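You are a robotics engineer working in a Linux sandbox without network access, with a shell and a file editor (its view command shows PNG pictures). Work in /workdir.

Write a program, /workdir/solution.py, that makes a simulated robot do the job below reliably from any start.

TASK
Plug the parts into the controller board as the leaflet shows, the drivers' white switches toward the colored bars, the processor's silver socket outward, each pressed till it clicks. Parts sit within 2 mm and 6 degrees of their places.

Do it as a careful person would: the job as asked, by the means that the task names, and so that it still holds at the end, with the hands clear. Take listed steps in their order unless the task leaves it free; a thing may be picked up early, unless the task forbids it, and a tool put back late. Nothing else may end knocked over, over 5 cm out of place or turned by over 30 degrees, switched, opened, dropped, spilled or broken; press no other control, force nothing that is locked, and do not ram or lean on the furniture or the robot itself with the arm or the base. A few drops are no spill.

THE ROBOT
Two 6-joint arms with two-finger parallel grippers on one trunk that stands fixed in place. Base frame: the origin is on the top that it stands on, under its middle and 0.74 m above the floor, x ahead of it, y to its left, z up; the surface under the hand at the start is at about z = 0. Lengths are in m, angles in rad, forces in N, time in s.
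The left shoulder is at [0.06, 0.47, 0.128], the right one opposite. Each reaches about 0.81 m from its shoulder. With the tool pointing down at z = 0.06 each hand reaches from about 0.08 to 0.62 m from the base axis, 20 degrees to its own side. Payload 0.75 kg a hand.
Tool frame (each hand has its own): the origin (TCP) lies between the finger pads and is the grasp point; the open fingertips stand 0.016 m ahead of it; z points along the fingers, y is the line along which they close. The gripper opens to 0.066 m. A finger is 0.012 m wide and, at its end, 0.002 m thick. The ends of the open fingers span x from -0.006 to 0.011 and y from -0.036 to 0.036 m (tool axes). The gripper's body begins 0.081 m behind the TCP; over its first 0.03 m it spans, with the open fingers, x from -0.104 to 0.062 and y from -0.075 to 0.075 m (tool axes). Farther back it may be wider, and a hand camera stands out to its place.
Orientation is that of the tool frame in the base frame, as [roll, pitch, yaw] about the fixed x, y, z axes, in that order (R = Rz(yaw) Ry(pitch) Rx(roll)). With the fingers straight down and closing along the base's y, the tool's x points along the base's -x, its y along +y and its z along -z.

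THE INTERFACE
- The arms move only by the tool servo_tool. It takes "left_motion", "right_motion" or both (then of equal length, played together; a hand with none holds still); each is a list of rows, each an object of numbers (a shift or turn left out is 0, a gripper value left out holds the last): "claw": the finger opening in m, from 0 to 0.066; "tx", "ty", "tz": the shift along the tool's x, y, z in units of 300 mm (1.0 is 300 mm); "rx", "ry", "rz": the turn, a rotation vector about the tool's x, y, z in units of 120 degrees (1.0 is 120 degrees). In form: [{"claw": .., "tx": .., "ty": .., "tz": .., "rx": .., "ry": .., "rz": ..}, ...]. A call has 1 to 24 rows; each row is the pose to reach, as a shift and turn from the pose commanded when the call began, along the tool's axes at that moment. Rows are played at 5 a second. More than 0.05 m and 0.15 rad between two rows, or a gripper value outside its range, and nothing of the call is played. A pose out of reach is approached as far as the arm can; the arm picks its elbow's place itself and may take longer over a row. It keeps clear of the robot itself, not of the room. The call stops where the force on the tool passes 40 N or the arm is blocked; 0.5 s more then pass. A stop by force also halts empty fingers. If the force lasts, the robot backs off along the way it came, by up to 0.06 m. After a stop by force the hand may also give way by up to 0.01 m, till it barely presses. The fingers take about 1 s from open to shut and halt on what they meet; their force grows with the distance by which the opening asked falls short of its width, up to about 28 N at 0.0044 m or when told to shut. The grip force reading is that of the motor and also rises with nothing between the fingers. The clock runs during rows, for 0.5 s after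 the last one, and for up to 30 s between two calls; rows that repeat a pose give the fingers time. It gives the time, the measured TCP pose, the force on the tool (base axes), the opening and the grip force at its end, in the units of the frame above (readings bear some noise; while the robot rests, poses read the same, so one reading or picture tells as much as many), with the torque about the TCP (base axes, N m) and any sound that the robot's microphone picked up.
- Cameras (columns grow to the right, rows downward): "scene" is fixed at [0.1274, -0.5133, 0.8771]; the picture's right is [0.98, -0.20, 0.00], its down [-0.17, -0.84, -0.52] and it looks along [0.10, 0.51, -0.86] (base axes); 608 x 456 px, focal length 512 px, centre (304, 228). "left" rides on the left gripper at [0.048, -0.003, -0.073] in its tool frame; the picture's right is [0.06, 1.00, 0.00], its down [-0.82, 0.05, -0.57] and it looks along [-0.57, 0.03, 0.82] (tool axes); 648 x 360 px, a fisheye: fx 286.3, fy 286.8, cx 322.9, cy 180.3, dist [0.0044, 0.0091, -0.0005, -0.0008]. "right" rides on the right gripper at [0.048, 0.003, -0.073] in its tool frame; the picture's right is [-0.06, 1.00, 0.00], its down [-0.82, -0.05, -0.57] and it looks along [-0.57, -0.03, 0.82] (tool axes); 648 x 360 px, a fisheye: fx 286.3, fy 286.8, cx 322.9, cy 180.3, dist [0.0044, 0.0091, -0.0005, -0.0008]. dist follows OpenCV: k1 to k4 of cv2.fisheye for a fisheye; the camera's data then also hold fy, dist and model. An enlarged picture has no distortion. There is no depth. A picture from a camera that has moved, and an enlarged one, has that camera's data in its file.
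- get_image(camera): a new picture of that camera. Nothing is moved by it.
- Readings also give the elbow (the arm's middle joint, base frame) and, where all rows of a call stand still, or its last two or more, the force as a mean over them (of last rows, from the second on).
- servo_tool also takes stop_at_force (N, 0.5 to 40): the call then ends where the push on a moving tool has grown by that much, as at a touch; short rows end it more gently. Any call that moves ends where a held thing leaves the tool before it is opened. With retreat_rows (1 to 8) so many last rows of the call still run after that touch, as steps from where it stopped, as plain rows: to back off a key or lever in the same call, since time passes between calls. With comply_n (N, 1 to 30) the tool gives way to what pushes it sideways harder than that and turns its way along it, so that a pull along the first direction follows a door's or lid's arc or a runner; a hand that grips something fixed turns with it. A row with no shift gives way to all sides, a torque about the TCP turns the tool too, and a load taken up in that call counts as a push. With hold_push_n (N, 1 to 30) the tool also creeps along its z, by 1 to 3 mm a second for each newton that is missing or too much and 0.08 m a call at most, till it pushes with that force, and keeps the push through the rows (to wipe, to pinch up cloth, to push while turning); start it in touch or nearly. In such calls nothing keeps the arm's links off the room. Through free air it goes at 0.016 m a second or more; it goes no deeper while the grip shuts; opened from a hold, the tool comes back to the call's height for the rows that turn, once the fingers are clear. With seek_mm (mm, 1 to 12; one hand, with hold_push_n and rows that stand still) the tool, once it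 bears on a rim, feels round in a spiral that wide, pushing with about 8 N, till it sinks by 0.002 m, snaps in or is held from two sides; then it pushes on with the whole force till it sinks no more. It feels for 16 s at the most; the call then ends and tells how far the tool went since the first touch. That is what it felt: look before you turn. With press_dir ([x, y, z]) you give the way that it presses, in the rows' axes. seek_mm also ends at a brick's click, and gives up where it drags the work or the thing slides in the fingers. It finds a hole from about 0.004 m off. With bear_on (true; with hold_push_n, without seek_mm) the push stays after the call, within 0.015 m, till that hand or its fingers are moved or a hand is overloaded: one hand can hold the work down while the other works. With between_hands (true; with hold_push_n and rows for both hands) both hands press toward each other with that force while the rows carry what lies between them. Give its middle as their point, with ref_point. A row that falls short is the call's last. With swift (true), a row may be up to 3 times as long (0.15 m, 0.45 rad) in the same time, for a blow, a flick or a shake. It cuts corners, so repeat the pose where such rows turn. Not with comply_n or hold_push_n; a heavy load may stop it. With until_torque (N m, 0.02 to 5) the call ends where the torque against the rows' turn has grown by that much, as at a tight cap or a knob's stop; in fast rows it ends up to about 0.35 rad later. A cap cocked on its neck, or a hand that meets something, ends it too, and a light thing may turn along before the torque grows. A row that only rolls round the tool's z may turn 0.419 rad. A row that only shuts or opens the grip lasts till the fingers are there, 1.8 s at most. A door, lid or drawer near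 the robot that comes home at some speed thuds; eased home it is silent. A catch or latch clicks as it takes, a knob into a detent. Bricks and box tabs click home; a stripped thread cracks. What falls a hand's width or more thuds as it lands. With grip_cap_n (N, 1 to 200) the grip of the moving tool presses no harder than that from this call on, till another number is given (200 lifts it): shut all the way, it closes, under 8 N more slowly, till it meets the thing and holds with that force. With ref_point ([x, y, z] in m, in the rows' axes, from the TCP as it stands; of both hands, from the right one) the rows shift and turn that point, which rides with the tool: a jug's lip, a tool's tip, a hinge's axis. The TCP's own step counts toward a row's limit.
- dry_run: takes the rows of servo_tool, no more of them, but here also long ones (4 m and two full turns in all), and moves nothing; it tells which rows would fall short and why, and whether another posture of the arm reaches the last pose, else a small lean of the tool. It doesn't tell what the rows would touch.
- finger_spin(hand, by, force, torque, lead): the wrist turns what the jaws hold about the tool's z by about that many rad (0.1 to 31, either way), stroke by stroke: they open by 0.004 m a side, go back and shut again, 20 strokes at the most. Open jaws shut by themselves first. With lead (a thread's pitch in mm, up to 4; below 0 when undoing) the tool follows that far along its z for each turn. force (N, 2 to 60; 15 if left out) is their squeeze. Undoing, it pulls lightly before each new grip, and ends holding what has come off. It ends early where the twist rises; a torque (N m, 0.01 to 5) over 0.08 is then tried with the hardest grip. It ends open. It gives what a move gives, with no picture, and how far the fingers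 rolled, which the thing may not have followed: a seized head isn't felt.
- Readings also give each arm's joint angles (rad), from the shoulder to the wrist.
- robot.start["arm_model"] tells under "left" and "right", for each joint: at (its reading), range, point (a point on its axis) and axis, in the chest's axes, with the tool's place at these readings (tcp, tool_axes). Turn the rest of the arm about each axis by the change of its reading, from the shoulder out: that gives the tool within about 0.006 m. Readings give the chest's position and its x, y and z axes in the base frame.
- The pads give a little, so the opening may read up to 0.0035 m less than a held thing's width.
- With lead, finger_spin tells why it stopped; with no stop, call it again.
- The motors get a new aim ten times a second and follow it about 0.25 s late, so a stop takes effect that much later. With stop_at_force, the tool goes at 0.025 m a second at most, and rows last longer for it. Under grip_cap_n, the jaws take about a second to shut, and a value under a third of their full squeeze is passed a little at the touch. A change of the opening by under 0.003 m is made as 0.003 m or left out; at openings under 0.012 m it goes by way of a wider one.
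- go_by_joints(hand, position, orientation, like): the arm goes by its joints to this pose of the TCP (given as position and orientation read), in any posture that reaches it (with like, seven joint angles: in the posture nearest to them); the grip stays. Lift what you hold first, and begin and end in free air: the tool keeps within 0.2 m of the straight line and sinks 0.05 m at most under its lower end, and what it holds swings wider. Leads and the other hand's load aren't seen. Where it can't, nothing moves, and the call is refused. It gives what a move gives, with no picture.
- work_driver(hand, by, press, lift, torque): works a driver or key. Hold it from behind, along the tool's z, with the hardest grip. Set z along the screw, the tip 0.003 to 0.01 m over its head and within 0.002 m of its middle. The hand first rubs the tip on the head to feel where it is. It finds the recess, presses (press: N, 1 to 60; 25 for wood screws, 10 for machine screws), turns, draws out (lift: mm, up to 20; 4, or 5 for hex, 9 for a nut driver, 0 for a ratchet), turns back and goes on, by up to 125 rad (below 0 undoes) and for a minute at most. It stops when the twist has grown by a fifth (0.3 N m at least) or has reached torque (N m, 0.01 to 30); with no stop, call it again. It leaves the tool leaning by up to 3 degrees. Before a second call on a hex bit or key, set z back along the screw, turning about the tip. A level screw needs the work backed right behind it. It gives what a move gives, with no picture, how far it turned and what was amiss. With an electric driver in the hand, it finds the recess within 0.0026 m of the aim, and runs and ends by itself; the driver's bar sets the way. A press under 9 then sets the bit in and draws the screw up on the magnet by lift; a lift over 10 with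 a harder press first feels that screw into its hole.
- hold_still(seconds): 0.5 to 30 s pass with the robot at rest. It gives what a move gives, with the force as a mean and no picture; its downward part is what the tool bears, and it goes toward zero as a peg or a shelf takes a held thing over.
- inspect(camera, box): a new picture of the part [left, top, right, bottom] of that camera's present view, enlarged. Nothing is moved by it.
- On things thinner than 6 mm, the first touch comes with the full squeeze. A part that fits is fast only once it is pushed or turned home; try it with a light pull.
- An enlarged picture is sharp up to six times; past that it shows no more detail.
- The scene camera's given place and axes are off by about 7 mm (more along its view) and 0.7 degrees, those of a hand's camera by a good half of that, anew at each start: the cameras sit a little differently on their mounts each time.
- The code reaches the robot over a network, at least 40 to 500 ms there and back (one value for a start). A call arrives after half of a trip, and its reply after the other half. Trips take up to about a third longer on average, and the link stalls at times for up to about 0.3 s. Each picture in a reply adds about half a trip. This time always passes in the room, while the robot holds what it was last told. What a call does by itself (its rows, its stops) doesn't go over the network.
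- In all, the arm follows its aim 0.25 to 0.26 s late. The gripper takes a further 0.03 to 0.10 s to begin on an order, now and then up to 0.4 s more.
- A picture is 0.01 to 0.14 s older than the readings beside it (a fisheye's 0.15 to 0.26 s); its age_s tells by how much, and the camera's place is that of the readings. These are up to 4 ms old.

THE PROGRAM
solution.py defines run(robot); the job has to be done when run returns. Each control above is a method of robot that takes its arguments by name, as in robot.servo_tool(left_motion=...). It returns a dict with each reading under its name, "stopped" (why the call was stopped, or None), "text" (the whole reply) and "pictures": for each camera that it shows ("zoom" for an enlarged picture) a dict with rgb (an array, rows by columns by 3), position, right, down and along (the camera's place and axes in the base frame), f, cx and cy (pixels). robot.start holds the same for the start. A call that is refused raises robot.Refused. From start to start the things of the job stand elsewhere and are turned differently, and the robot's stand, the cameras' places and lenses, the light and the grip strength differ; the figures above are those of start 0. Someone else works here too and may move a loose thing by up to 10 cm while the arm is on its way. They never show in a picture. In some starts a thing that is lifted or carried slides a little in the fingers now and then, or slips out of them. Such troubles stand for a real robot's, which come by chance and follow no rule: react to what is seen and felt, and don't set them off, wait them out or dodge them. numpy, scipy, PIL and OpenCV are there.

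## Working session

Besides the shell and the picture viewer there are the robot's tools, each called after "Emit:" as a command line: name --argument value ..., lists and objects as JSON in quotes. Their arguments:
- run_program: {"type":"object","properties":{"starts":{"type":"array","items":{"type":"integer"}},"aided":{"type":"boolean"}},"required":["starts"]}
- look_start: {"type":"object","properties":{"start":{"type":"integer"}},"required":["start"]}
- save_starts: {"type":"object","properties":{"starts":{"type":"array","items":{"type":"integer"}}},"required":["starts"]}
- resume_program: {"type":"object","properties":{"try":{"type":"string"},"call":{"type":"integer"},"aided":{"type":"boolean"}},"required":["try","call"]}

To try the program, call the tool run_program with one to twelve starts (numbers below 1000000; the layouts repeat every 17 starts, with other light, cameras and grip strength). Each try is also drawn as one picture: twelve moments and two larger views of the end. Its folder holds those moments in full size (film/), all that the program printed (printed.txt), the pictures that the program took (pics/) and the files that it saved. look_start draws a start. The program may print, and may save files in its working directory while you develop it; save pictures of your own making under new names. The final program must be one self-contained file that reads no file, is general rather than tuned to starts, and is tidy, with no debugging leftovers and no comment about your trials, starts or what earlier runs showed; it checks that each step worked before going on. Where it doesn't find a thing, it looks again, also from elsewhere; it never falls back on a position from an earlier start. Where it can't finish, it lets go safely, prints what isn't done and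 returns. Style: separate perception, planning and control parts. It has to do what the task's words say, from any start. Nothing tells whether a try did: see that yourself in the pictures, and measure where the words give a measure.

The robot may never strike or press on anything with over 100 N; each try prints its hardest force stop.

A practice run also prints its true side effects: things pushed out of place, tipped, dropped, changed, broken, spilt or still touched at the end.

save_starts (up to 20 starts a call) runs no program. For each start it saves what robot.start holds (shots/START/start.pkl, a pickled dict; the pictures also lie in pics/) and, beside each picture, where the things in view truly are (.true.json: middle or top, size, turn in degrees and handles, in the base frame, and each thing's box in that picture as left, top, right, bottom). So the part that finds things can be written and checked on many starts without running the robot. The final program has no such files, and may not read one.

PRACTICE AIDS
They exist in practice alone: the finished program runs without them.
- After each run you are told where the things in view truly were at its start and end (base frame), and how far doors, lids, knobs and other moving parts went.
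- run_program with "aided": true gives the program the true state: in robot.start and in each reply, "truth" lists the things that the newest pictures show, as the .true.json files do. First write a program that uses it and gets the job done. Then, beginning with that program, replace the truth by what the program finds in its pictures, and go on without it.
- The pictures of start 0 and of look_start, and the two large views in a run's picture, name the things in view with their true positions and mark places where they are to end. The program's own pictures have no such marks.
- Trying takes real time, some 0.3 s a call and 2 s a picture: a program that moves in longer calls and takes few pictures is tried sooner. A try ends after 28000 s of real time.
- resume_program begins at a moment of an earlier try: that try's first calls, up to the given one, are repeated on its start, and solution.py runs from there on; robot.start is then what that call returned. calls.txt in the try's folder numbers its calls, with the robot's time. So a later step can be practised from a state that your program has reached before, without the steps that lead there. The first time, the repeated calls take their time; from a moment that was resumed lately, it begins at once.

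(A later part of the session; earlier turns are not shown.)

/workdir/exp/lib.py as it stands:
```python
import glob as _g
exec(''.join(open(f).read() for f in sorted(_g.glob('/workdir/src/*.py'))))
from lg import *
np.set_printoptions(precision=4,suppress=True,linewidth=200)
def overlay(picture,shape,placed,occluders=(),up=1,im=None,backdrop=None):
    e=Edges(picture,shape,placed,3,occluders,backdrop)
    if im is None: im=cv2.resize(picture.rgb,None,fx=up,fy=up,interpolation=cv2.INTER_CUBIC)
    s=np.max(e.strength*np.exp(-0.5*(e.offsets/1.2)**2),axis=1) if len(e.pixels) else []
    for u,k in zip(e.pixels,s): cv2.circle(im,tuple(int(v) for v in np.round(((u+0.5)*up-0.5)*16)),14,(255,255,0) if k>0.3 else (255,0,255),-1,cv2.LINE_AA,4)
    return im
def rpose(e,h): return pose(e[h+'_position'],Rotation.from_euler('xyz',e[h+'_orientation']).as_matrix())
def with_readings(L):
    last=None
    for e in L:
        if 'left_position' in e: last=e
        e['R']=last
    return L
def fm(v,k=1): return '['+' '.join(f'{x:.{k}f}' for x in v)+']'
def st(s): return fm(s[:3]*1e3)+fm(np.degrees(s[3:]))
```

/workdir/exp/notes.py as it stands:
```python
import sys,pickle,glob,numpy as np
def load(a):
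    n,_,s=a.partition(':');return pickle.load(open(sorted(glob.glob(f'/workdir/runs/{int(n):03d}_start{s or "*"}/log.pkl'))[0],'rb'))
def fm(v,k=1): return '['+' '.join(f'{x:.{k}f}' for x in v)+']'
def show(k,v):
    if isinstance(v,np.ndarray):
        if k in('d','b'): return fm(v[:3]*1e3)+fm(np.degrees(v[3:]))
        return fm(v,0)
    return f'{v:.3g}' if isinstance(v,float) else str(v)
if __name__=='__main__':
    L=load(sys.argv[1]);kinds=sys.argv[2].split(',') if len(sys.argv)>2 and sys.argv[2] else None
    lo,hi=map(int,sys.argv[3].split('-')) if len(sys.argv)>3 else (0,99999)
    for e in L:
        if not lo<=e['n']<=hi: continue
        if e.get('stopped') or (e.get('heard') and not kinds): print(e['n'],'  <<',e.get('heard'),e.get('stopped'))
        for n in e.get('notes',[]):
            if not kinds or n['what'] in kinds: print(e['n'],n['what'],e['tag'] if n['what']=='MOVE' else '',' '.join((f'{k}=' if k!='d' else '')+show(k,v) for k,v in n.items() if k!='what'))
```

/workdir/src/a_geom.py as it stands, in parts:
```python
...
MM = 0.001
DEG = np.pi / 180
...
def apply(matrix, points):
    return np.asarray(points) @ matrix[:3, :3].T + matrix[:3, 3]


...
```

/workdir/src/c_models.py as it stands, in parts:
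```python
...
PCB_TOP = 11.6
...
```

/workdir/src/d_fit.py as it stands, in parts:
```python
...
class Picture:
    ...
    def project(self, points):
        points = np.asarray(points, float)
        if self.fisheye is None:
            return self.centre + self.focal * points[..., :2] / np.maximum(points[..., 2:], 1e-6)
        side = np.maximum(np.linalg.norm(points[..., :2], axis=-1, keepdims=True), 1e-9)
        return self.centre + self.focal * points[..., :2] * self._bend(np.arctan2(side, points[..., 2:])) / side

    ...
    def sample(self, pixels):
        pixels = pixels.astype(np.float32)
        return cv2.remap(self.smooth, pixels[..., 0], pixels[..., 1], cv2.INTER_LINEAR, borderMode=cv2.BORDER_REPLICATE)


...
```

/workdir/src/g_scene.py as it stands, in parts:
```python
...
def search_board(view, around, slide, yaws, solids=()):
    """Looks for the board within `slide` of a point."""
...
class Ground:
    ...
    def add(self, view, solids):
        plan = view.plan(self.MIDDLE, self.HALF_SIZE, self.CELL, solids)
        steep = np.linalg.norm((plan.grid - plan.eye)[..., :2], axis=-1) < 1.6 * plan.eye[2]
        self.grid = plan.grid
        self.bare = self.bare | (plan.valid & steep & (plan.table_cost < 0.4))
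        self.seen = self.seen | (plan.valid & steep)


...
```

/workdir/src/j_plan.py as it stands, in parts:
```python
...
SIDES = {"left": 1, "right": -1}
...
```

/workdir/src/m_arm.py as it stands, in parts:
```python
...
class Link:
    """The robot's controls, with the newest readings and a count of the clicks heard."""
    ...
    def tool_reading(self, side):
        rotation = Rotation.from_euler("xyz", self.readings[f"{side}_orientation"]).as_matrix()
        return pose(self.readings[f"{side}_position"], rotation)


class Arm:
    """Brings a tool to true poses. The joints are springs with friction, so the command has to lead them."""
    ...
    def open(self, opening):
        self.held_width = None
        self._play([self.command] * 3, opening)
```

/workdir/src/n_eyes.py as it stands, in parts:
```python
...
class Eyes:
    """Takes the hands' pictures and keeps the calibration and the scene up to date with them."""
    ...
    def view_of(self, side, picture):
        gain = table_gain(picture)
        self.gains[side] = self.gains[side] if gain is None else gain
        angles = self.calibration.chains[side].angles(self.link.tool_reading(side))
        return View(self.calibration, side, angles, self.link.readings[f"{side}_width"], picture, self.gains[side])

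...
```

Emit:
run_program --starts '[2]' --aided true

```text
start 2: the program ran to its end; ended at 771 s after 370 calls; force stops 0; side effects: none; picture: runs/018_start2/film.png
truly, at the start (base frame, m): blue stepper driver middle [0.475, 0.295, 0.014], turned -124.0 degrees; green terminal block middle [0.364, -0.186, 0.011], turned -124.0 degrees; blue stepper driver middle [0.545, 0.357, 0.014], turned -21.0 degrees; green terminal block middle [0.46, -0.085, 0.011], turned -120.0 degrees; blue stepper driver middle [0.098, 0.064, 0.014], turned -60.0 degrees; green terminal block middle [0.149, -0.206, 0.011], turned -41.0 degrees; gold stepper driver middle [0.408, 0.279, 0.011], turned -66.0 degrees; green terminal block middle [0.357, -0.231, 0.011], turned 98.0 degrees; gold stepper driver middle [0.341, 0.314, 0.011], turned -29.0 degrees; green terminal block middle [0.57, -0.257, 0.011], turned 159.0 degrees; gold stepper driver middle [0.198, 0.108, 0.011], turned -103.0 degrees; green terminal block middle [0.526, -0.265, 0.011], turned -119.0 degrees; red processor module middle [0.169, 0.293, 0.012], turned 88.0 degrees; black relay middle [0.267, -0.23, 0.018], turned 171.0 degrees; red fuse middle [0.129, -0.038, 0.002], turned 102.0 degrees; yellow fuse middle [0.23, 0.227, 0.002], turned 54.0 degrees
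truly, at the end (base frame, m): blue stepper driver middle [0.475, 0.295, 0.014], turned -124.0 degrees; green terminal block middle [0.364, -0.186, 0.011], turned -124.0 degrees; blue stepper driver middle [0.545, 0.357, 0.014], turned -21.0 degrees; green terminal block middle [0.46, -0.085, 0.011], turned -120.0 degrees; blue stepper driver middle [0.37, 0.118, 0.032], turned -93.0 degrees; green terminal block middle [0.149, -0.206, 0.011], turned -41.0 degrees; gold stepper driver middle [0.408, 0.279, 0.011], turned -66.0 degrees; green terminal block middle [0.357, -0.231, 0.011], turned 98.0 degrees; gold stepper driver middle [0.348, -0.053, 0.032], turned -90.0 degrees; green terminal block middle [0.57, -0.257, 0.011], turned 159.0 degrees; gold stepper driver middle [0.198, 0.108, 0.011], turned -103.0 degrees; green terminal block middle [0.526, -0.265, 0.011], turned -119.0 degrees; red processor module middle [0.287, 0.09, 0.027], turned -90.0 degrees; black relay middle [0.287, -0.09, 0.032], turned -90.0 degrees; red fuse middle [0.287, 0.01, 0.025], turned 92.0 degrees; yellow fuse middle [0.27, -0.026, 0.015], turned 74.0 degrees
not clicked: ['20 A', 'J1', 'J5']
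```

```bash
cd /workdir; python exp/notes.py 18 MOVE,MISHAP,radial,dab,held,push6,push12,push18,push24,push30,push36,ftip,fpush | sed 's/bsup.*//' | cut -c1-120
```

```text
40 MOVE None kind=red fuse side=left at=[138 -36 2] w=18 tilt=50
52 held  sup=0.861 [-0.1 -0.2 -1.1][0.1 0.8 0.2] 
55 radial  r=[90 43 -0]
56 held  sup=0.823 [0.0 0.0 0.0][-0.1 0.0 -0.1] 
57 dab  [1.2 0.3 -0.1][-0.1 0.0 -0.5] f=[-1 3 6] depth=4 off=[0 0 0]
58 dab  [0.9 0.3 -0.4][0.2 0.3 -0.5] f=[-3 8 8] depth=7 off=[0 0 0]
59 dab  [0.6 -0.1 -0.4][-0.2 0.1 -0.2] f=[-2 0 6] depth=4 off=[0 0 0]
60 dab  [0.8 -0.1 -0.6][-0.1 0.2 -0.3] f=[-2 6 8] depth=7 off=[0 0 0]
61 dab  [-0.4 -0.4 -0.8][-0.0 0.3 -0.1] f=[-0 4 5] depth=4 off=[0 0 0]
62 dab  [0.7 -0.3 -0.9][0.2 0.5 -0.5] f=[-3 9 8] depth=7 off=[0 0 0]
63 dab  [0.6 -0.3 -0.2][-0.1 0.2 -0.4] f=[-1 0 6] depth=4 off=[0 0 0]
64 dab  [0.7 -0.6 -0.9][-0.0 0.2 -0.3] f=[-2 4 7] depth=7 off=[0 0 0]
66 held  sup=0.859 [0.3 -0.0 0.4][0.2 1.4 -0.0] 
67 dab  [-1.0 0.3 -0.8][1.4 0.6 0.0] f=[-3 5 6] depth=4 off=[1 3 0]
68 dab  [0.8 -0.3 -1.3][1.6 0.7 -0.4] f=[-2 7 8] depth=7 off=[1 -5 0]
69 dab  [0.4 -0.2 -0.8][1.5 0.6 -0.1] f=[-2 4 6] depth=4 off=[3 2 0]
70 dab  [0.5 -0.2 -1.3][1.6 0.7 -0.2] f=[-2 3 8] depth=7 off=[-2 2 0]
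71 dab  [0.0 -0.2 -0.6][1.6 0.7 -0.3] f=[-2 5 5] depth=4 off=[1 1 0]
72 dab  [-0.1 -0.3 -1.7][1.6 0.9 -0.1] f=[-4 10 7] depth=7 off=[0 2 0]
73 dab  [0.1 -0.4 -0.5][1.5 0.6 -0.1] f=[-3 2 5] depth=4 off=[-3 -1 0]
74 dab  [0.0 -0.4 -1.4][1.9 1.1 -0.3] f=[-3 7 9] depth=7 off=[-2 2 0]
76 held  sup=0.847 [0.0 -0.0 0.5][-0.0 0.8 -0.0] 
77 dab  [-1.6 1.4 -0.2][2.6 0.8 -0.1] f=[-3 8 6] depth=4 off=[0 -1 0]
78 dab  [-0.2 0.2 -1.6][2.5 0.9 -0.6] f=[-2 5 8] depth=7 off=[-3 -1 0]
79 dab  [-0.9 0.0 -1.1][2.2 0.6 0.0] f=[-3 7 6] depth=4 off=[0 -1 0]
80 dab  [1.4 0.1 -0.3][2.6 0.5 -0.6] f=[-3 7 9] depth=7 off=[5 4 0]
81 dab  [-0.7 0.0 -0.9][2.1 0.6 0.1] f=[-2 7 6] depth=4 off=[-9 -7 0]
82 dab  [0.8 0.0 -1.2][2.2 0.6 -0.5] f=[-3 2 9] depth=7 off=[-1 -1 0]
83 dab  [0.0 0.1 -0.8][2.1 0.5 -0.1] f=[-2 4 4] depth=4 off=[1 1 0]
84 dab  [1.3 0.0 -0.5][2.3 0.4 -0.4] f=[-2 6 8] depth=7 off=[7 -4 0]
86 held  sup=0.837 [-1.8 1.2 3.2][-4.4 -1.3 -2.2] 
87 dab  [0.7 1.9 -4.4][0.6 -4.2 -1.6] f=[-1 3 6] depth=4 off=[0 0 0]
88 push6  [0.4 1.7 -5.3][-0.5 -0.7 0.1] f=[-1 7 8]
89 push12  [0.3 1.6 -9.9][-0.8 -0.5 0.3] f=[-0 4 12]
93 MOVE 10 A kind=yellow fuse side=left at=[237 229 2] w=18 tilt=40
104 held  sup=0.801 [-0.7 0.0 1.6][-0.4 0.2 0.3] 
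107 radial  r=[92 40 0]
108 held  sup=0.818 [-0.1 0.0 0.2][-0.1 -0.1 -0.1] 
109 dab  [-0.2 0.1 -1.4][-0.1 0.1 -0.1] f=[-2 3 3] depth=4 off=[0 0 0]
110 dab  [0.9 0.1 -2.5][0.1 0.2 -0.4] f=[-3 7 6] depth=7 off=[0 0 0]
111 dab  [-0.2 0.2 -1.6][-0.2 0.1 0.0] f=[-2 6 3] depth=4 off=[0 0 0]
112 dab  [1.3 0.2 -2.1][-0.3 -0.2 -0.3] f=[-2 6 7] depth=7 off=[0 0 0]
113 dab  [0.5 0.2 -1.4][-0.1 0.1 -0.1] f=[-1 4 3] depth=4 off=[0 0 0]
114 dab  [0.9 -0.0 -1.9][-0.2 -0.1 -0.2] f=[-1 2 5] depth=7 off=[0 0 0]
115 dab  [1.1 -0.0 -1.2][-0.1 -0.1 -0.3] f=[-1 4 3] depth=4 off=[0 0 0]
116 dab  [1.1 -0.1 -2.2][0.2 0.2 -0.4] f=[-1 7 5] depth=7 off=[0 0 0]
118 held  sup=0.774 [0.3 -0.5 -0.1][2.2 0.1 -0.3] 
119 dab  [-0.2 0.3 -1.3][-0.0 1.5 1.6] f=[-2 8 3] depth=4 off=[1 3 0]
120 dab  [0.8 -0.4 -1.5][-0.2 1.4 1.4] f=[-1 -1 5] depth=7 off=[1 -5 0]
121 dab  [-0.7 -0.2 -1.4][-0.3 1.6 1.6] f=[-2 6 3] depth=4 off=[3 2 0]
122 dab  [-0.4 -0.1 -2.4][0.1 1.7 1.6] f=[-3 10 6] depth=7 off=[-2 2 0]
123 dab  [0.2 0.1 -0.9][-0.2 1.5 1.4] f=[-0 0 5] depth=4 off=[1 1 0]
124 dab  [-0.0 -0.1 -2.2][0.1 2.0 1.2] f=[-3 9 5] depth=7 off=[0 2 0]
125 dab  [-0.6 -0.4 -1.3][-0.0 1.9 1.6] f=[-1 3 4] depth=4 off=[-3 -1 0]
126 dab  [0.2 -0.6 -2.1][0.2 2.0 1.2] f=[-2 8 6] depth=7 off=[-2 2 0]
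128 held  sup=0.886 [0.9 -0.1 0.0][0.1 2.8 0.2] 
129 dab  [0.1 0.1 -0.1][2.6 1.5 1.3] f=[0 -1 4] depth=4 off=[0 -1 0]
130 dab  [0.0 0.2 -1.5][2.6 1.6 1.4] f=[-2 5 5] depth=7 off=[-3 -1 0]
131 dab  [-0.4 0.3 -1.2][2.7 1.8 1.4] f=[-2 7 4] depth=4 off=[0 -1 0]
132 dab  [0.5 0.2 -1.8][3.1 1.9 0.9] f=[-3 10 5] depth=7 off=[5 4 0]
133 dab  [-1.8 -0.1 -0.9][2.5 1.8 1.8] f=[-3 9 3] depth=4 off=[-9 -7 0]
134 dab  [0.6 -0.0 -1.4][2.9 1.7 1.2] f=[-1 5 6] depth=7 off=[-1 -1 0]
135 dab  [0.2 -0.1 -0.7][2.6 1.7 1.6] f=[-2 8 3] depth=4 off=[1 1 0]
136 dab  [0.4 -0.0 -1.6][2.5 1.6 1.5] f=[-2 10 5] depth=7 off=[7 -4 0]
138 held  sup=0.88 [0.3 -0.0 0.1][0.0 0.9 0.1] 
139 dab  [0.7 -0.1 -0.2][3.5 1.6 1.3] f=[-1 2 4] depth=4 off=[0 0 0]
140 dab  [0.6 -0.0 -1.2][3.6 1.7 1.3] f=[-2 4 6] depth=7 off=[0 0 0]
141 dab  [-0.3 -0.3 -0.3][3.5 1.7 1.5] f=[-1 6 4] depth=4 off=[0 0 0]
142 dab  [0.1 0.1 -1.5][3.8 2.0 1.3] f=[-3 9 6] depth=7 off=[0 0 0]
143 dab  [0.8 -0.1 0.2][3.6 1.6 1.5] f=[-0 1 3] depth=4 off=[0 0 0]
144 dab  [1.0 -0.2 -1.3][3.9 1.8 1.2] f=[-2 5 4] depth=7 off=[0 0 0]
145 dab  [-1.0 -0.2 -0.5][3.7 1.9 1.7] f=[-3 8 3] depth=4 off=[0 0 0]
146 dab  [0.6 0.0 -0.6][3.8 1.6 1.2] f=[-2 1 6] depth=7 off=[0 0 0]
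148 held  sup=0.868 [0.1 0.0 0.1][-0.2 0.2 -0.0] 
149 dab  [-0.8 -0.1 -0.4][3.7 1.7 1.4] f=[-2 7 4] depth=4 off=[0 0 0]
150 dab  [-0.9 -0.3 -1.2][3.9 2.0 1.3] f=[-2 6 6] depth=7 off=[0 0 0]
151 dab  [0.5 -0.3 -0.2][3.9 1.5 1.2] f=[-2 2 3] depth=4 off=[0 0 0]
152 dab  [0.2 -0.2 -1.2][4.1 1.8 1.1] f=[-0 4 5] depth=7 off=[0 0 0]
156 MOVE 20 A kind=blue driver side=left at=[106 66 14] w=18.1 tilt=1.21e-06
166 held  sup=0.831 [0.1 -0.0 0.1][-0.3 -0.4 -0.3] 
169 radial  r=[77 64 0]
170 held  sup=0.831 [0.0 -0.0 -0.1][0.0 0.0 -0.1] 
171 dab  [0.3 0.4 -0.1][-0.3 0.1 0.1] f=[-5 6 2] depth=4 off=[0 0 0]
172 dab  [0.0 0.3 -1.1][-0.4 0.1 0.1] f=[-5 4 6] depth=7 off=[0 0 0]
173 dab  [0.1 0.3 -0.1][-0.4 0.1 0.1] f=[-3 3 5] depth=4 off=[0 0 0]
174 dab  [0.2 0.3 -1.0][-0.5 0.0 0.2] f=[-5 5 6] depth=7 off=[0 0 0]
175 dab  [0.2 -0.2 -0.2][-0.6 0.0 0.2] f=[-2 2 4] depth=4 off=[0 0 0]
176 dab  [-0.0 0.3 -1.0][-0.4 0.2 0.1] f=[-5 5 6] depth=7 off=[0 0 0]
177 dab  [0.1 -0.4 -0.2][-0.6 0.1 0.1] f=[-4 4 4] depth=4 off=[0 0 0]
178 dab  [0.2 1.3 -0.4][-0.3 -0.0 0.1] f=[-5 5 8] depth=7 off=[0 0 0]
180 held  sup=0.839 [-0.0 0.0 0.1][-0.1 -0.0 -0.0] 
181 dab  [-0.1 -0.6 -0.5][-0.6 0.2 -0.0] f=[-6 6 3] depth=4 off=[1 3 0]
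182 dab  [0.2 0.2 -0.8][-0.5 0.1 0.1] f=[-1 2 6] depth=7 off=[1 -5 0]
183 dab  [0.4 0.4 0.3][-0.4 0.1 0.1] f=[-3 1 4] depth=4 off=[3 2 0]
184 dab  [0.3 0.6 -0.9][-0.4 0.1 0.1] f=[-4 4 6] depth=7 off=[-2 2 0]
185 dab  [0.2 -0.1 0.4][-0.4 0.1 0.0] f=[-0 0 4] depth=4 off=[1 1 0]
186 dab  [0.3 0.7 -1.2][-0.4 0.3 -0.1] f=[-5 6 7] depth=7 off=[0 2 0]
187 dab  [0.2 0.2 -0.0][-0.4 0.3 -0.1] f=[-1 1 3] depth=4 off=[-3 -1 0]
188 dab  [0.2 -0.3 -1.4][-0.5 0.3 -0.0] f=[-6 5 6] depth=7 off=[-2 2 0]
190 held  sup=0.833 [0.0 -0.0 -0.0][0.0 0.1 -0.0] 
191 dab  [0.2 -0.7 -0.3][-0.7 0.3 -0.1] f=[-5 5 3] depth=4 off=[0 0 0]
192 dab  [0.2 -0.2 -0.7][-0.6 0.3 -0.1] f=[0 1 7] depth=7 off=[0 0 0]
193 dab  [0.2 0.3 0.1][-0.4 0.2 0.0] f=[-4 4 4] depth=4 off=[0 0 0]
194 dab  [0.1 -0.3 -0.7][-0.6 0.3 0.1] f=[-1 2 7] depth=7 off=[0 0 0]
195 dab  [0.2 0.4 0.7][-0.4 0.2 0.0] f=[-0 1 4] depth=4 off=[0 0 0]
196 dab  [0.2 -0.2 -0.9][-0.6 0.4 0.0] f=[-4 5 6] depth=7 off=[0 0 0]
197 dab  [0.3 -0.6 -0.1][-0.6 0.4 0.0] f=[-4 5 3] depth=4 off=[0 0 0]
198 dab  [0.0 -0.2 -0.5][-0.6 0.4 -0.1] f=[-2 2 7] depth=7 off=[0 0 0]
200 held  sup=0.846 [0.0 -0.1 -0.1][0.2 0.0 -0.0] 
201 dab  [0.1 -1.2 0.0][-0.5 0.2 0.2] f=[-1 1 4] depth=4 off=[0 0 0]
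202 dab  [-0.1 0.4 -1.3][-0.2 0.2 0.0] f=[-4 5 5] depth=7 off=[0 0 0]
203 dab  [0.1 -0.8 -0.1][-0.3 0.2 -0.1] f=[-3 1 4] depth=4 off=[0 0 0]
204 dab  [0.0 0.0 -1.3][-0.3 0.3 -0.1] f=[-5 5 6] depth=7 off=[0 0 0]
208 MOVE J1 kind=gold driver side=left at=[348 317 11] w=18.1 tilt=10
218 held  sup=0.814 [-0.6 -0.1 1.7][-0.0 -0.7 0.2] 
221 radial  r=[88 48 0]
222 held  sup=0.762 [-0.0 0.0 0.0][-0.0 -0.1 -0.0] 
223 dab  [-0.1 0.7 1.0][0.3 0.2 -0.3] f=[-4 10 2] depth=4 off=[0 0 0]
224 dab  [0.2 -0.0 -0.2][-0.1 0.1 -0.2] f=[-8 14 1] depth=7 off=[0 0 0]
225 dab  [0.1 0.5 1.4][0.1 0.2 -0.2] f=[0 1 4] depth=4 off=[0 0 0]
226 dab  [0.3 -0.2 -0.3][-0.1 0.1 -0.2] f=[-8 15 2] depth=7 off=[0 0 0]
227 dab  [0.1 0.4 1.2][0.0 0.1 -0.1] f=[-3 5 1] depth=4 off=[0 0 0]
228 dab  [0.0 0.7 -0.3][0.0 0.2 -0.0] f=[-7 16 1] depth=7 off=[0 0 0]
229 dab  [0.3 0.1 0.6][-0.1 -0.0 -0.1] f=[-6 15 -1] depth=4 off=[0 0 0]
230 dab  [0.2 1.1 -0.4][0.0 0.1 -0.1] f=[-6 15 2] depth=7 off=[0 0 0]
232 held  sup=0.773 [-0.1 -0.3 -0.1][0.9 -0.4 0.0] 
233 dab  [1.8 -0.6 1.3][-0.3 0.6 -0.3] f=[1 -2 3] depth=4 off=[1 3 0]
234 dab  [0.1 -1.1 -0.3][-0.7 1.3 0.0] f=[-8 15 2] depth=7 off=[1 -5 0]
235 dab  [0.0 -0.5 0.5][-0.6 1.3 -0.0] f=[-6 12 1] depth=4 off=[3 2 0]
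236 dab  [0.1 -0.1 -0.1][-0.4 1.1 -0.0] f=[-8 15 2] depth=7 off=[-2 2 0]
237 dab  [1.3 0.2 2.6][-0.2 0.7 -0.1] f=[0 0 3] depth=4 off=[1 1 0]
238 dab  [0.1 0.2 -0.3][-0.3 1.1 -0.0] f=[-7 14 2] depth=7 off=[0 2 0]
239 dab  [-0.0 -0.1 0.2][-0.3 1.1 -0.2] f=[-2 3 3] depth=4 off=[-3 -1 0]
240 dab  [0.2 -0.2 -0.0][-0.4 1.2 -0.0] f=[-7 14 3] depth=7 off=[-2 2 0]
242 held  sup=0.769 [-0.1 -0.1 -0.1][0.2 -0.2 0.0] 
243 dab  [0.3 -1.7 0.9][-0.7 1.4 -0.2] f=[-5 9 2] depth=4 off=[0 0 0]
244 dab  [0.3 -1.3 0.5][-0.5 1.3 -0.3] f=[-1 2 5] depth=7 off=[0 0 0]
245 dab  [0.3 -1.2 0.7][-0.5 1.3 -0.3] f=[-7 14 1] depth=4 off=[0 0 0]
246 dab  [0.2 -0.4 -0.0][-0.4 1.4 -0.2] f=[-8 14 2] depth=7 off=[0 0 0]
247 dab  [0.1 -0.6 1.4][-0.4 1.5 -0.2] f=[-3 6 2] depth=4 off=[0 0 0]
248 dab  [-0.1 0.2 -0.1][-0.2 1.3 -0.4] f=[0 -4 6] depth=7 off=[0 0 0]
249 dab  [0.2 0.3 2.0][-0.2 1.2 -0.3] f=[1 -2 3] depth=4 off=[0 0 0]
250 dab  [0.1 0.6 0.1][-0.2 1.5 -0.2] f=[-7 14 2] depth=7 off=[0 0 0]
252 held  sup=0.781 [0.0 0.1 -0.0][-0.4 0.1 -0.0] 
253 dab  [0.1 -0.5 1.0][-0.4 1.0 -0.0] f=[2 -2 3] depth=4 off=[0 0 0]
254 dab  [-0.1 -0.4 0.2][-0.4 1.1 0.0] f=[-4 6 4] depth=7 off=[0 0 0]
255 dab  [-0.1 0.0 0.5][-0.4 1.4 0.1] f=[-8 16 0] depth=4 off=[0 0 0]
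256 dab  [0.1 0.7 -0.2][-0.1 1.2 0.0] f=[-3 6 3] depth=7 off=[0 0 0]
260 MOVE J5 kind=processor side=left at=[173 298 12] w=15.9 tilt=1.21e-06
272 held  sup=0.864 [0.1 -0.1 0.1][-0.1 0.3 0.0] 
275 radial  r=[84 54 0]
276 held  sup=0.858 [0.0 0.0 -0.0][0.0 -0.1 0.0] 
277 dab  [0.9 -0.1 -0.6][-0.0 -0.2 0.2] f=[-3 5 5] depth=4 off=[0 0 0]
278 dab  [1.1 -0.1 -0.6][-0.1 -0.1 0.0] f=[-5 7 9] depth=7 off=[0 0 0]
279 dab  [1.1 -0.1 -0.2][-0.1 -0.1 0.0] f=[-0 0 6] depth=4 off=[0 0 0]
280 dab  [1.0 -0.1 -0.8][-0.0 0.0 -0.1] f=[-3 5 9] depth=7 off=[0 0 0]
281 dab  [0.4 -0.1 -0.1][0.0 0.1 -0.2] f=[-2 2 5] depth=4 off=[0 0 0]
282 dab  [0.5 -0.1 -1.0][0.1 0.2 -0.3] f=[-5 6 8] depth=7 off=[0 0 0]
283 dab  [0.2 -0.0 -0.1][0.2 0.2 -0.3] f=[-3 4 5] depth=4 off=[0 0 0]
284 dab  [0.2 -0.3 -0.9][0.1 0.2 -0.3] f=[-2 4 9] depth=7 off=[0 0 0]
286 held  sup=0.871 [-0.1 -0.1 -0.1][0.1 -0.2 0.0] 
287 dab  [-0.1 -0.0 -0.6][-0.0 0.1 -0.2] f=[-3 4 6] depth=4 off=[1 3 0]
288 dab  [0.5 0.0 -1.3][-0.0 -0.0 -0.2] f=[-4 6 9] depth=7 off=[1 -5 0]
289 dab  [0.7 -0.0 -0.1][0.0 -0.0 -0.3] f=[-2 2 6] depth=4 off=[3 2 0]
290 dab  [-0.3 -0.1 -1.0][0.0 0.3 -0.3] f=[-2 4 8] depth=7 off=[-2 2 0]
291 dab  [0.1 0.1 0.0][0.0 0.1 -0.3] f=[-2 3 5] depth=4 off=[1 1 0]
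292 dab  [0.6 0.1 -0.6][0.1 -0.0 -0.5] f=[-2 3 9] depth=7 off=[0 2 0]
293 dab  [-0.9 -0.2 0.0][0.1 0.3 -0.5] f=[-2 3 6] depth=4 off=[-3 -1 0]
294 dab  [-0.2 -0.2 -1.0][0.0 0.1 -0.5] f=[-4 5 8] depth=7 off=[-2 2 0]
296 held  sup=0.865 [-0.1 -0.1 0.0][0.3 -0.1 0.1] 
297 dab  [-0.8 -0.2 -0.2][-0.3 -0.0 -0.2] f=[-2 3 6] depth=4 off=[0 0 0]
298 dab  [0.7 -0.1 -0.8][-0.2 -0.2 -0.2] f=[-2 3 9] depth=7 off=[0 0 0]
299 dab  [0.1 -0.1 -0.4][-0.1 -0.1 -0.4] f=[-4 6 6] depth=4 off=[0 0 0]
300 dab  [-0.1 -0.2 -1.0][-0.3 -0.0 -0.2] f=[-4 6 8] depth=7 off=[0 0 0]
301 dab  [-0.3 -0.2 -0.7][-0.3 0.1 -0.3] f=[-4 5 6] depth=4 off=[0 0 0]
302 dab  [1.2 -0.1 -0.8][-0.2 -0.2 -0.3] f=[-3 6 8] depth=7 off=[0 0 0]
303 dab  [0.7 -0.2 -0.3][-0.2 -0.1 -0.4] f=[-3 3 6] depth=4 off=[0 0 0]
304 dab  [0.4 -0.2 -1.0][-0.1 -0.0 -0.5] f=[-5 6 10] depth=7 off=[0 0 0]
306 held  sup=0.857 [-0.1 0.0 0.0][-0.0 -0.1 0.0] 
307 dab  [-2.8 0.1 0.2][-0.2 0.3 -0.4] f=[-2 5 8] depth=4 off=[0 0 0]
308 dab  [-0.6 -0.1 -0.6][-0.3 -0.1 -0.3] f=[-3 7 9] depth=7 off=[0 0 0]
309 dab  [0.4 -0.1 -0.2][-0.3 -0.3 -0.3] f=[-3 3 6] depth=4 off=[0 0 0]
310 dab  [-0.5 -0.1 -0.9][-0.3 -0.1 -0.4] f=[-5 6 9] depth=7 off=[0 0 0]
315 ftip  [-0.6 -0.0 11.6][0.1 0.2 -0.2]
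316 ftip  [-0.1 -0.6 6.7][-0.3 -0.1 -0.2]
317 ftip  [0.2 -1.5 5.3][-0.6 -0.2 -0.1]
318 fpush  [0.2 -0.8 5.2][-0.4 -0.1 -0.1] f=[-2 1 6]
319 fpush  [-0.2 -0.9 4.8][-0.4 0.0 -0.1] f=[2 -3 11]
320 fpush  [-0.2 -0.8 3.4][-0.1 0.1 -0.1] f=[1 -3 18]
321 fpush  [0.0 -1.0 0.3][-0.0 0.2 0.1] f=[2 -3 18]
325 MOVE the relay's socket kind=relay side=right at=[274 -226 18] w=25.9 tilt=1.21e-06
335 held  sup=0.717 [-0.0 0.1 -0.4][-0.3 1.5 -0.4] 
338 radial  r=[-85 52 0]
339 held  sup=0.705 [-0.0 -0.1 0.0][0.1 0.0 0.0] 
340 dab  [-0.6 0.1 -1.1][-0.2 -0.2 0.1] f=[-3 -4 4] depth=4 off=[0 0 0]
341 dab  [0.4 0.6 -3.5][-0.3 -0.5 0.0] f=[-4 -6 5] depth=7 off=[0 0 0]
342 dab  [0.5 0.9 -1.7][-0.2 -0.3 -0.0] f=[-1 -1 5] depth=4 off=[0 0 0]
343 dab  [0.2 0.5 -3.2][-0.4 -0.4 -0.1] f=[-2 -3 6] depth=7 off=[0 0 0]
344 dab  [0.3 0.3 -2.3][-0.4 -0.4 -0.1] f=[-3 -5 3] depth=4 off=[0 0 0]
345 dab  [0.4 0.8 -3.3][-0.4 -0.4 -0.1] f=[-2 -4 5] depth=7 off=[0 0 0]
346 dab  [0.3 1.0 -1.3][-0.2 -0.2 -0.1] f=[-1 -0 4] depth=4 off=[0 0 0]
347 dab  [0.2 0.0 -3.5][-0.4 -0.4 -0.1] f=[-4 -5 4] depth=7 off=[0 0 0]
349 held  sup=0.698 [0.0 0.1 -0.1][-0.1 -0.0 0.0] 
350 dab  [-1.0 0.6 -0.8][-0.4 -0.3 0.0] f=[-1 -2 4] depth=4 off=[1 3 0]
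351 dab  [0.3 0.4 -3.4][-0.7 -0.6 0.0] f=[-2 -4 6] depth=7 off=[1 -5 0]
352 dab  [0.3 0.6 -1.8][-0.5 -0.4 -0.0] f=[-1 -1 4] depth=4 off=[3 2 0]
353 dab  [0.1 0.6 -3.4][-0.5 -0.4 -0.0] f=[-3 -6 6] depth=7 off=[-2 2 0]
354 dab  [0.2 0.4 -2.0][-0.5 -0.4 -0.0] f=[-2 -3 3] depth=4 off=[1 1 0]
355 dab  [-0.0 0.8 -3.4][-0.5 -0.4 0.1] f=[-3 -5 6] depth=7 off=[0 2 0]
356 dab  [0.4 0.9 -1.2][-0.4 -0.3 0.1] f=[0 -0 3] depth=4 off=[-3 -1 0]
357 dab  [0.3 0.5 -3.0][-0.5 -0.3 -0.0] f=[-1 -3 5] depth=7 off=[-2 2 0]
359 held  sup=0.684 [-0.0 0.0 -0.0][-0.0 -0.1 -0.0] 
360 dab  [-0.8 0.0 -0.7][-0.5 -0.1 -0.1] f=[-0 -2 5] depth=4 off=[0 0 0]
361 dab  [0.6 0.6 -3.4][-0.6 -0.5 -0.1] f=[-3 -3 5] depth=7 off=[0 0 0]
362 push6  [0.5 0.4 -5.2][-0.4 -0.1 -0.1] f=[3 5 8]
363 push12  [0.5 0.5 -6.1][-0.1 0.2 -0.1] f=[3 4 13]
364 push18  [0.4 0.5 -10.0][-0.2 -0.0 -0.1] f=[-0 -1 13]
```

```bash
cd /workdir/exp; cat > tr.py <<'EOF'
from lg import *
import sys
from notes import load
L=load(sys.argv[1]);name=sys.argv[2];lo,hi=map(int,sys.argv[3].split('-'));seen=set()
for e in L[lo:hi+1]:
    for x in e.get('truth') or []:
        k=(tuple(x['centre']),x['yaw'],x['tilt'])
        if name in x['name'] and k not in seen: seen.add(k);print(e['n'],e['call'],e['tag'],k)
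EOF
python tr.py 18 blue 200-370; python tr.py 18 gold 252-370;python tr.py 18 yellow 150-370; cd ..; python - <<'EOF'
import sys;sys.path.insert(0,'exp')
from lg import *
L=load(18)
for k in range(203,212):
    e=L[k];print(k,e['call'],e.get('left_position'),e.get('left_width'),e.get('left_force'))
EOF
```

```text
200 inspect J1 ((0.475, 0.295, 0.014), -124.0, 0)
200 inspect J1 ((0.545, 0.357, 0.014), -21.0, 0)
200 inspect J1 ((0.342, 0.116, 0.041), -90.0, 1)
201 servo_tool J1 ((0.342, 0.115, 0.035), -90.0, 1)
202 servo_tool J1 ((0.343, 0.115, 0.034), -90.0, 1)
206 servo_tool J1 ((0.37, 0.118, 0.032), -93.0, 120)
252 inspect J5 ((0.408, 0.279, 0.011), -66.0, 0)
252 inspect J5 ((0.343, -0.052, 0.038), -90.0, 1)
252 inspect J5 ((0.198, 0.108, 0.011), -103.0, 0)
253 servo_tool J5 ((0.343, -0.053, 0.033), -90.0, 1)
254 servo_tool J5 ((0.343, -0.053, 0.032), -90.0, 1)
256 servo_tool J5 ((0.344, -0.053, 0.032), -90.0, 1)
257 servo_tool J5 ((0.344, -0.053, 0.035), -90.0, 1)
258 servo_tool J5 ((0.348, -0.053, 0.032), -90.0, 31)
150 servo_tool 20 A ((0.286, -0.033, 0.03), 92.0, 6)
151 servo_tool 20 A ((0.286, -0.035, 0.031), 92.0, 6)
152 servo_tool 20 A ((0.286, -0.034, 0.03), 92.0, 6)
154 servo_tool 20 A ((0.27, -0.026, 0.015), 74.0, 87)
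203 servo_tool [0.3484, 0.1194, 0.0537] 0.0168 [-3.2, 0.8, 4.0]
204 servo_tool [0.3492, 0.1194, 0.0525] 0.0168 [-5.3, 5.0, 6.5]
205 servo_tool [0.3492, 0.1194, 0.0526] 0.0168 [-1.7, 1.8, -2.7]
206 servo_tool [0.3495, 0.1199, 0.0528] 0.0288 [1.0, -0.7, -1.7]
207 servo_tool [0.349, 0.1204, 0.0762] 0.0288 [1.5, 0.0, -4.4]
208 inspect None None None
209 servo_tool [0.3394, 0.3023, 0.0778] 0.0288 [4.7, -5.1, -0.7]
210 servo_tool [0.3354, 0.3111, 0.0634] 0.0288 [-0.3, -0.2, 2.0]
211 inspect None None None
```

```bash
cd /workdir
cd exp; python - <<'EOF'
from notes import *
z=[n['d'][2]*1e3 for r in ('15','18') for e in load(r) for n in e.get('notes',[]) if n['what']=='pick'];print(np.round(z,1),np.mean(z))
EOF
ls ../shots | tr '\n' ' '; cat > d8.py <<'EOF'
from lib import *
import pickle
ims=[]
for s in range(17):
    S=pickle.load(open(f'/workdir/shots/{s}/start.pkl','rb'))
    class R: start=S
    link=Link(R());eyes=Eyes(link);mid=sum(link.tool_reading(x)[:3,3] for x in SIDES)/2
    best=None
    for side in SIDES:
        v=eyes.view_of(side,eyes.lenses[side]);f=search_board(v,mid,0.2,np.arange(0,360,6)*DEG)
        if best is None or f.support*f.count>best[1].support*best[1].count: best=(v,f)
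    v,f=best
    g=np.stack(np.meshgrid(np.linspace(-.14,.14,280),np.linspace(.085,-.085,170),[PCB_TOP*MM]),-1)[:,:,0]
    ims.append(v.picture.sample(v.picture.project(apply(f.pose,g))).astype(np.uint8));print(s,'%.2f'%f.support,end='; ')
show(ims,5)
EOF
rm -f ../tmp/a.png; python d8.py
```

```text
[ 0.3 -0.7 -1.1 -0.6 -1.3 -1.9 -1.  -1.  -0.8 -1.1 -0.5 -1.5 -1.4  0.1
 -0.2 -2.  -0.2 -1.8  0.2 -2.3 -1.2 -0.9 -0.5 -1.5 -0.4 -2.1] -0.9736310638431479
0 1 10 11 12 13 14 15 16 2 3 4 5 6 7 8 9 0 0.75; 1 0.73; 2 0.71; 3 0.64; 4 0.74; 5 0.78; 6 0.73; 7 0.70; 8 0.74; 9 0.71; 10 0.76; 11 0.68; 12 0.73; 13 0.74; 14 0.66; 15 0.66; 16 0.67; 
```

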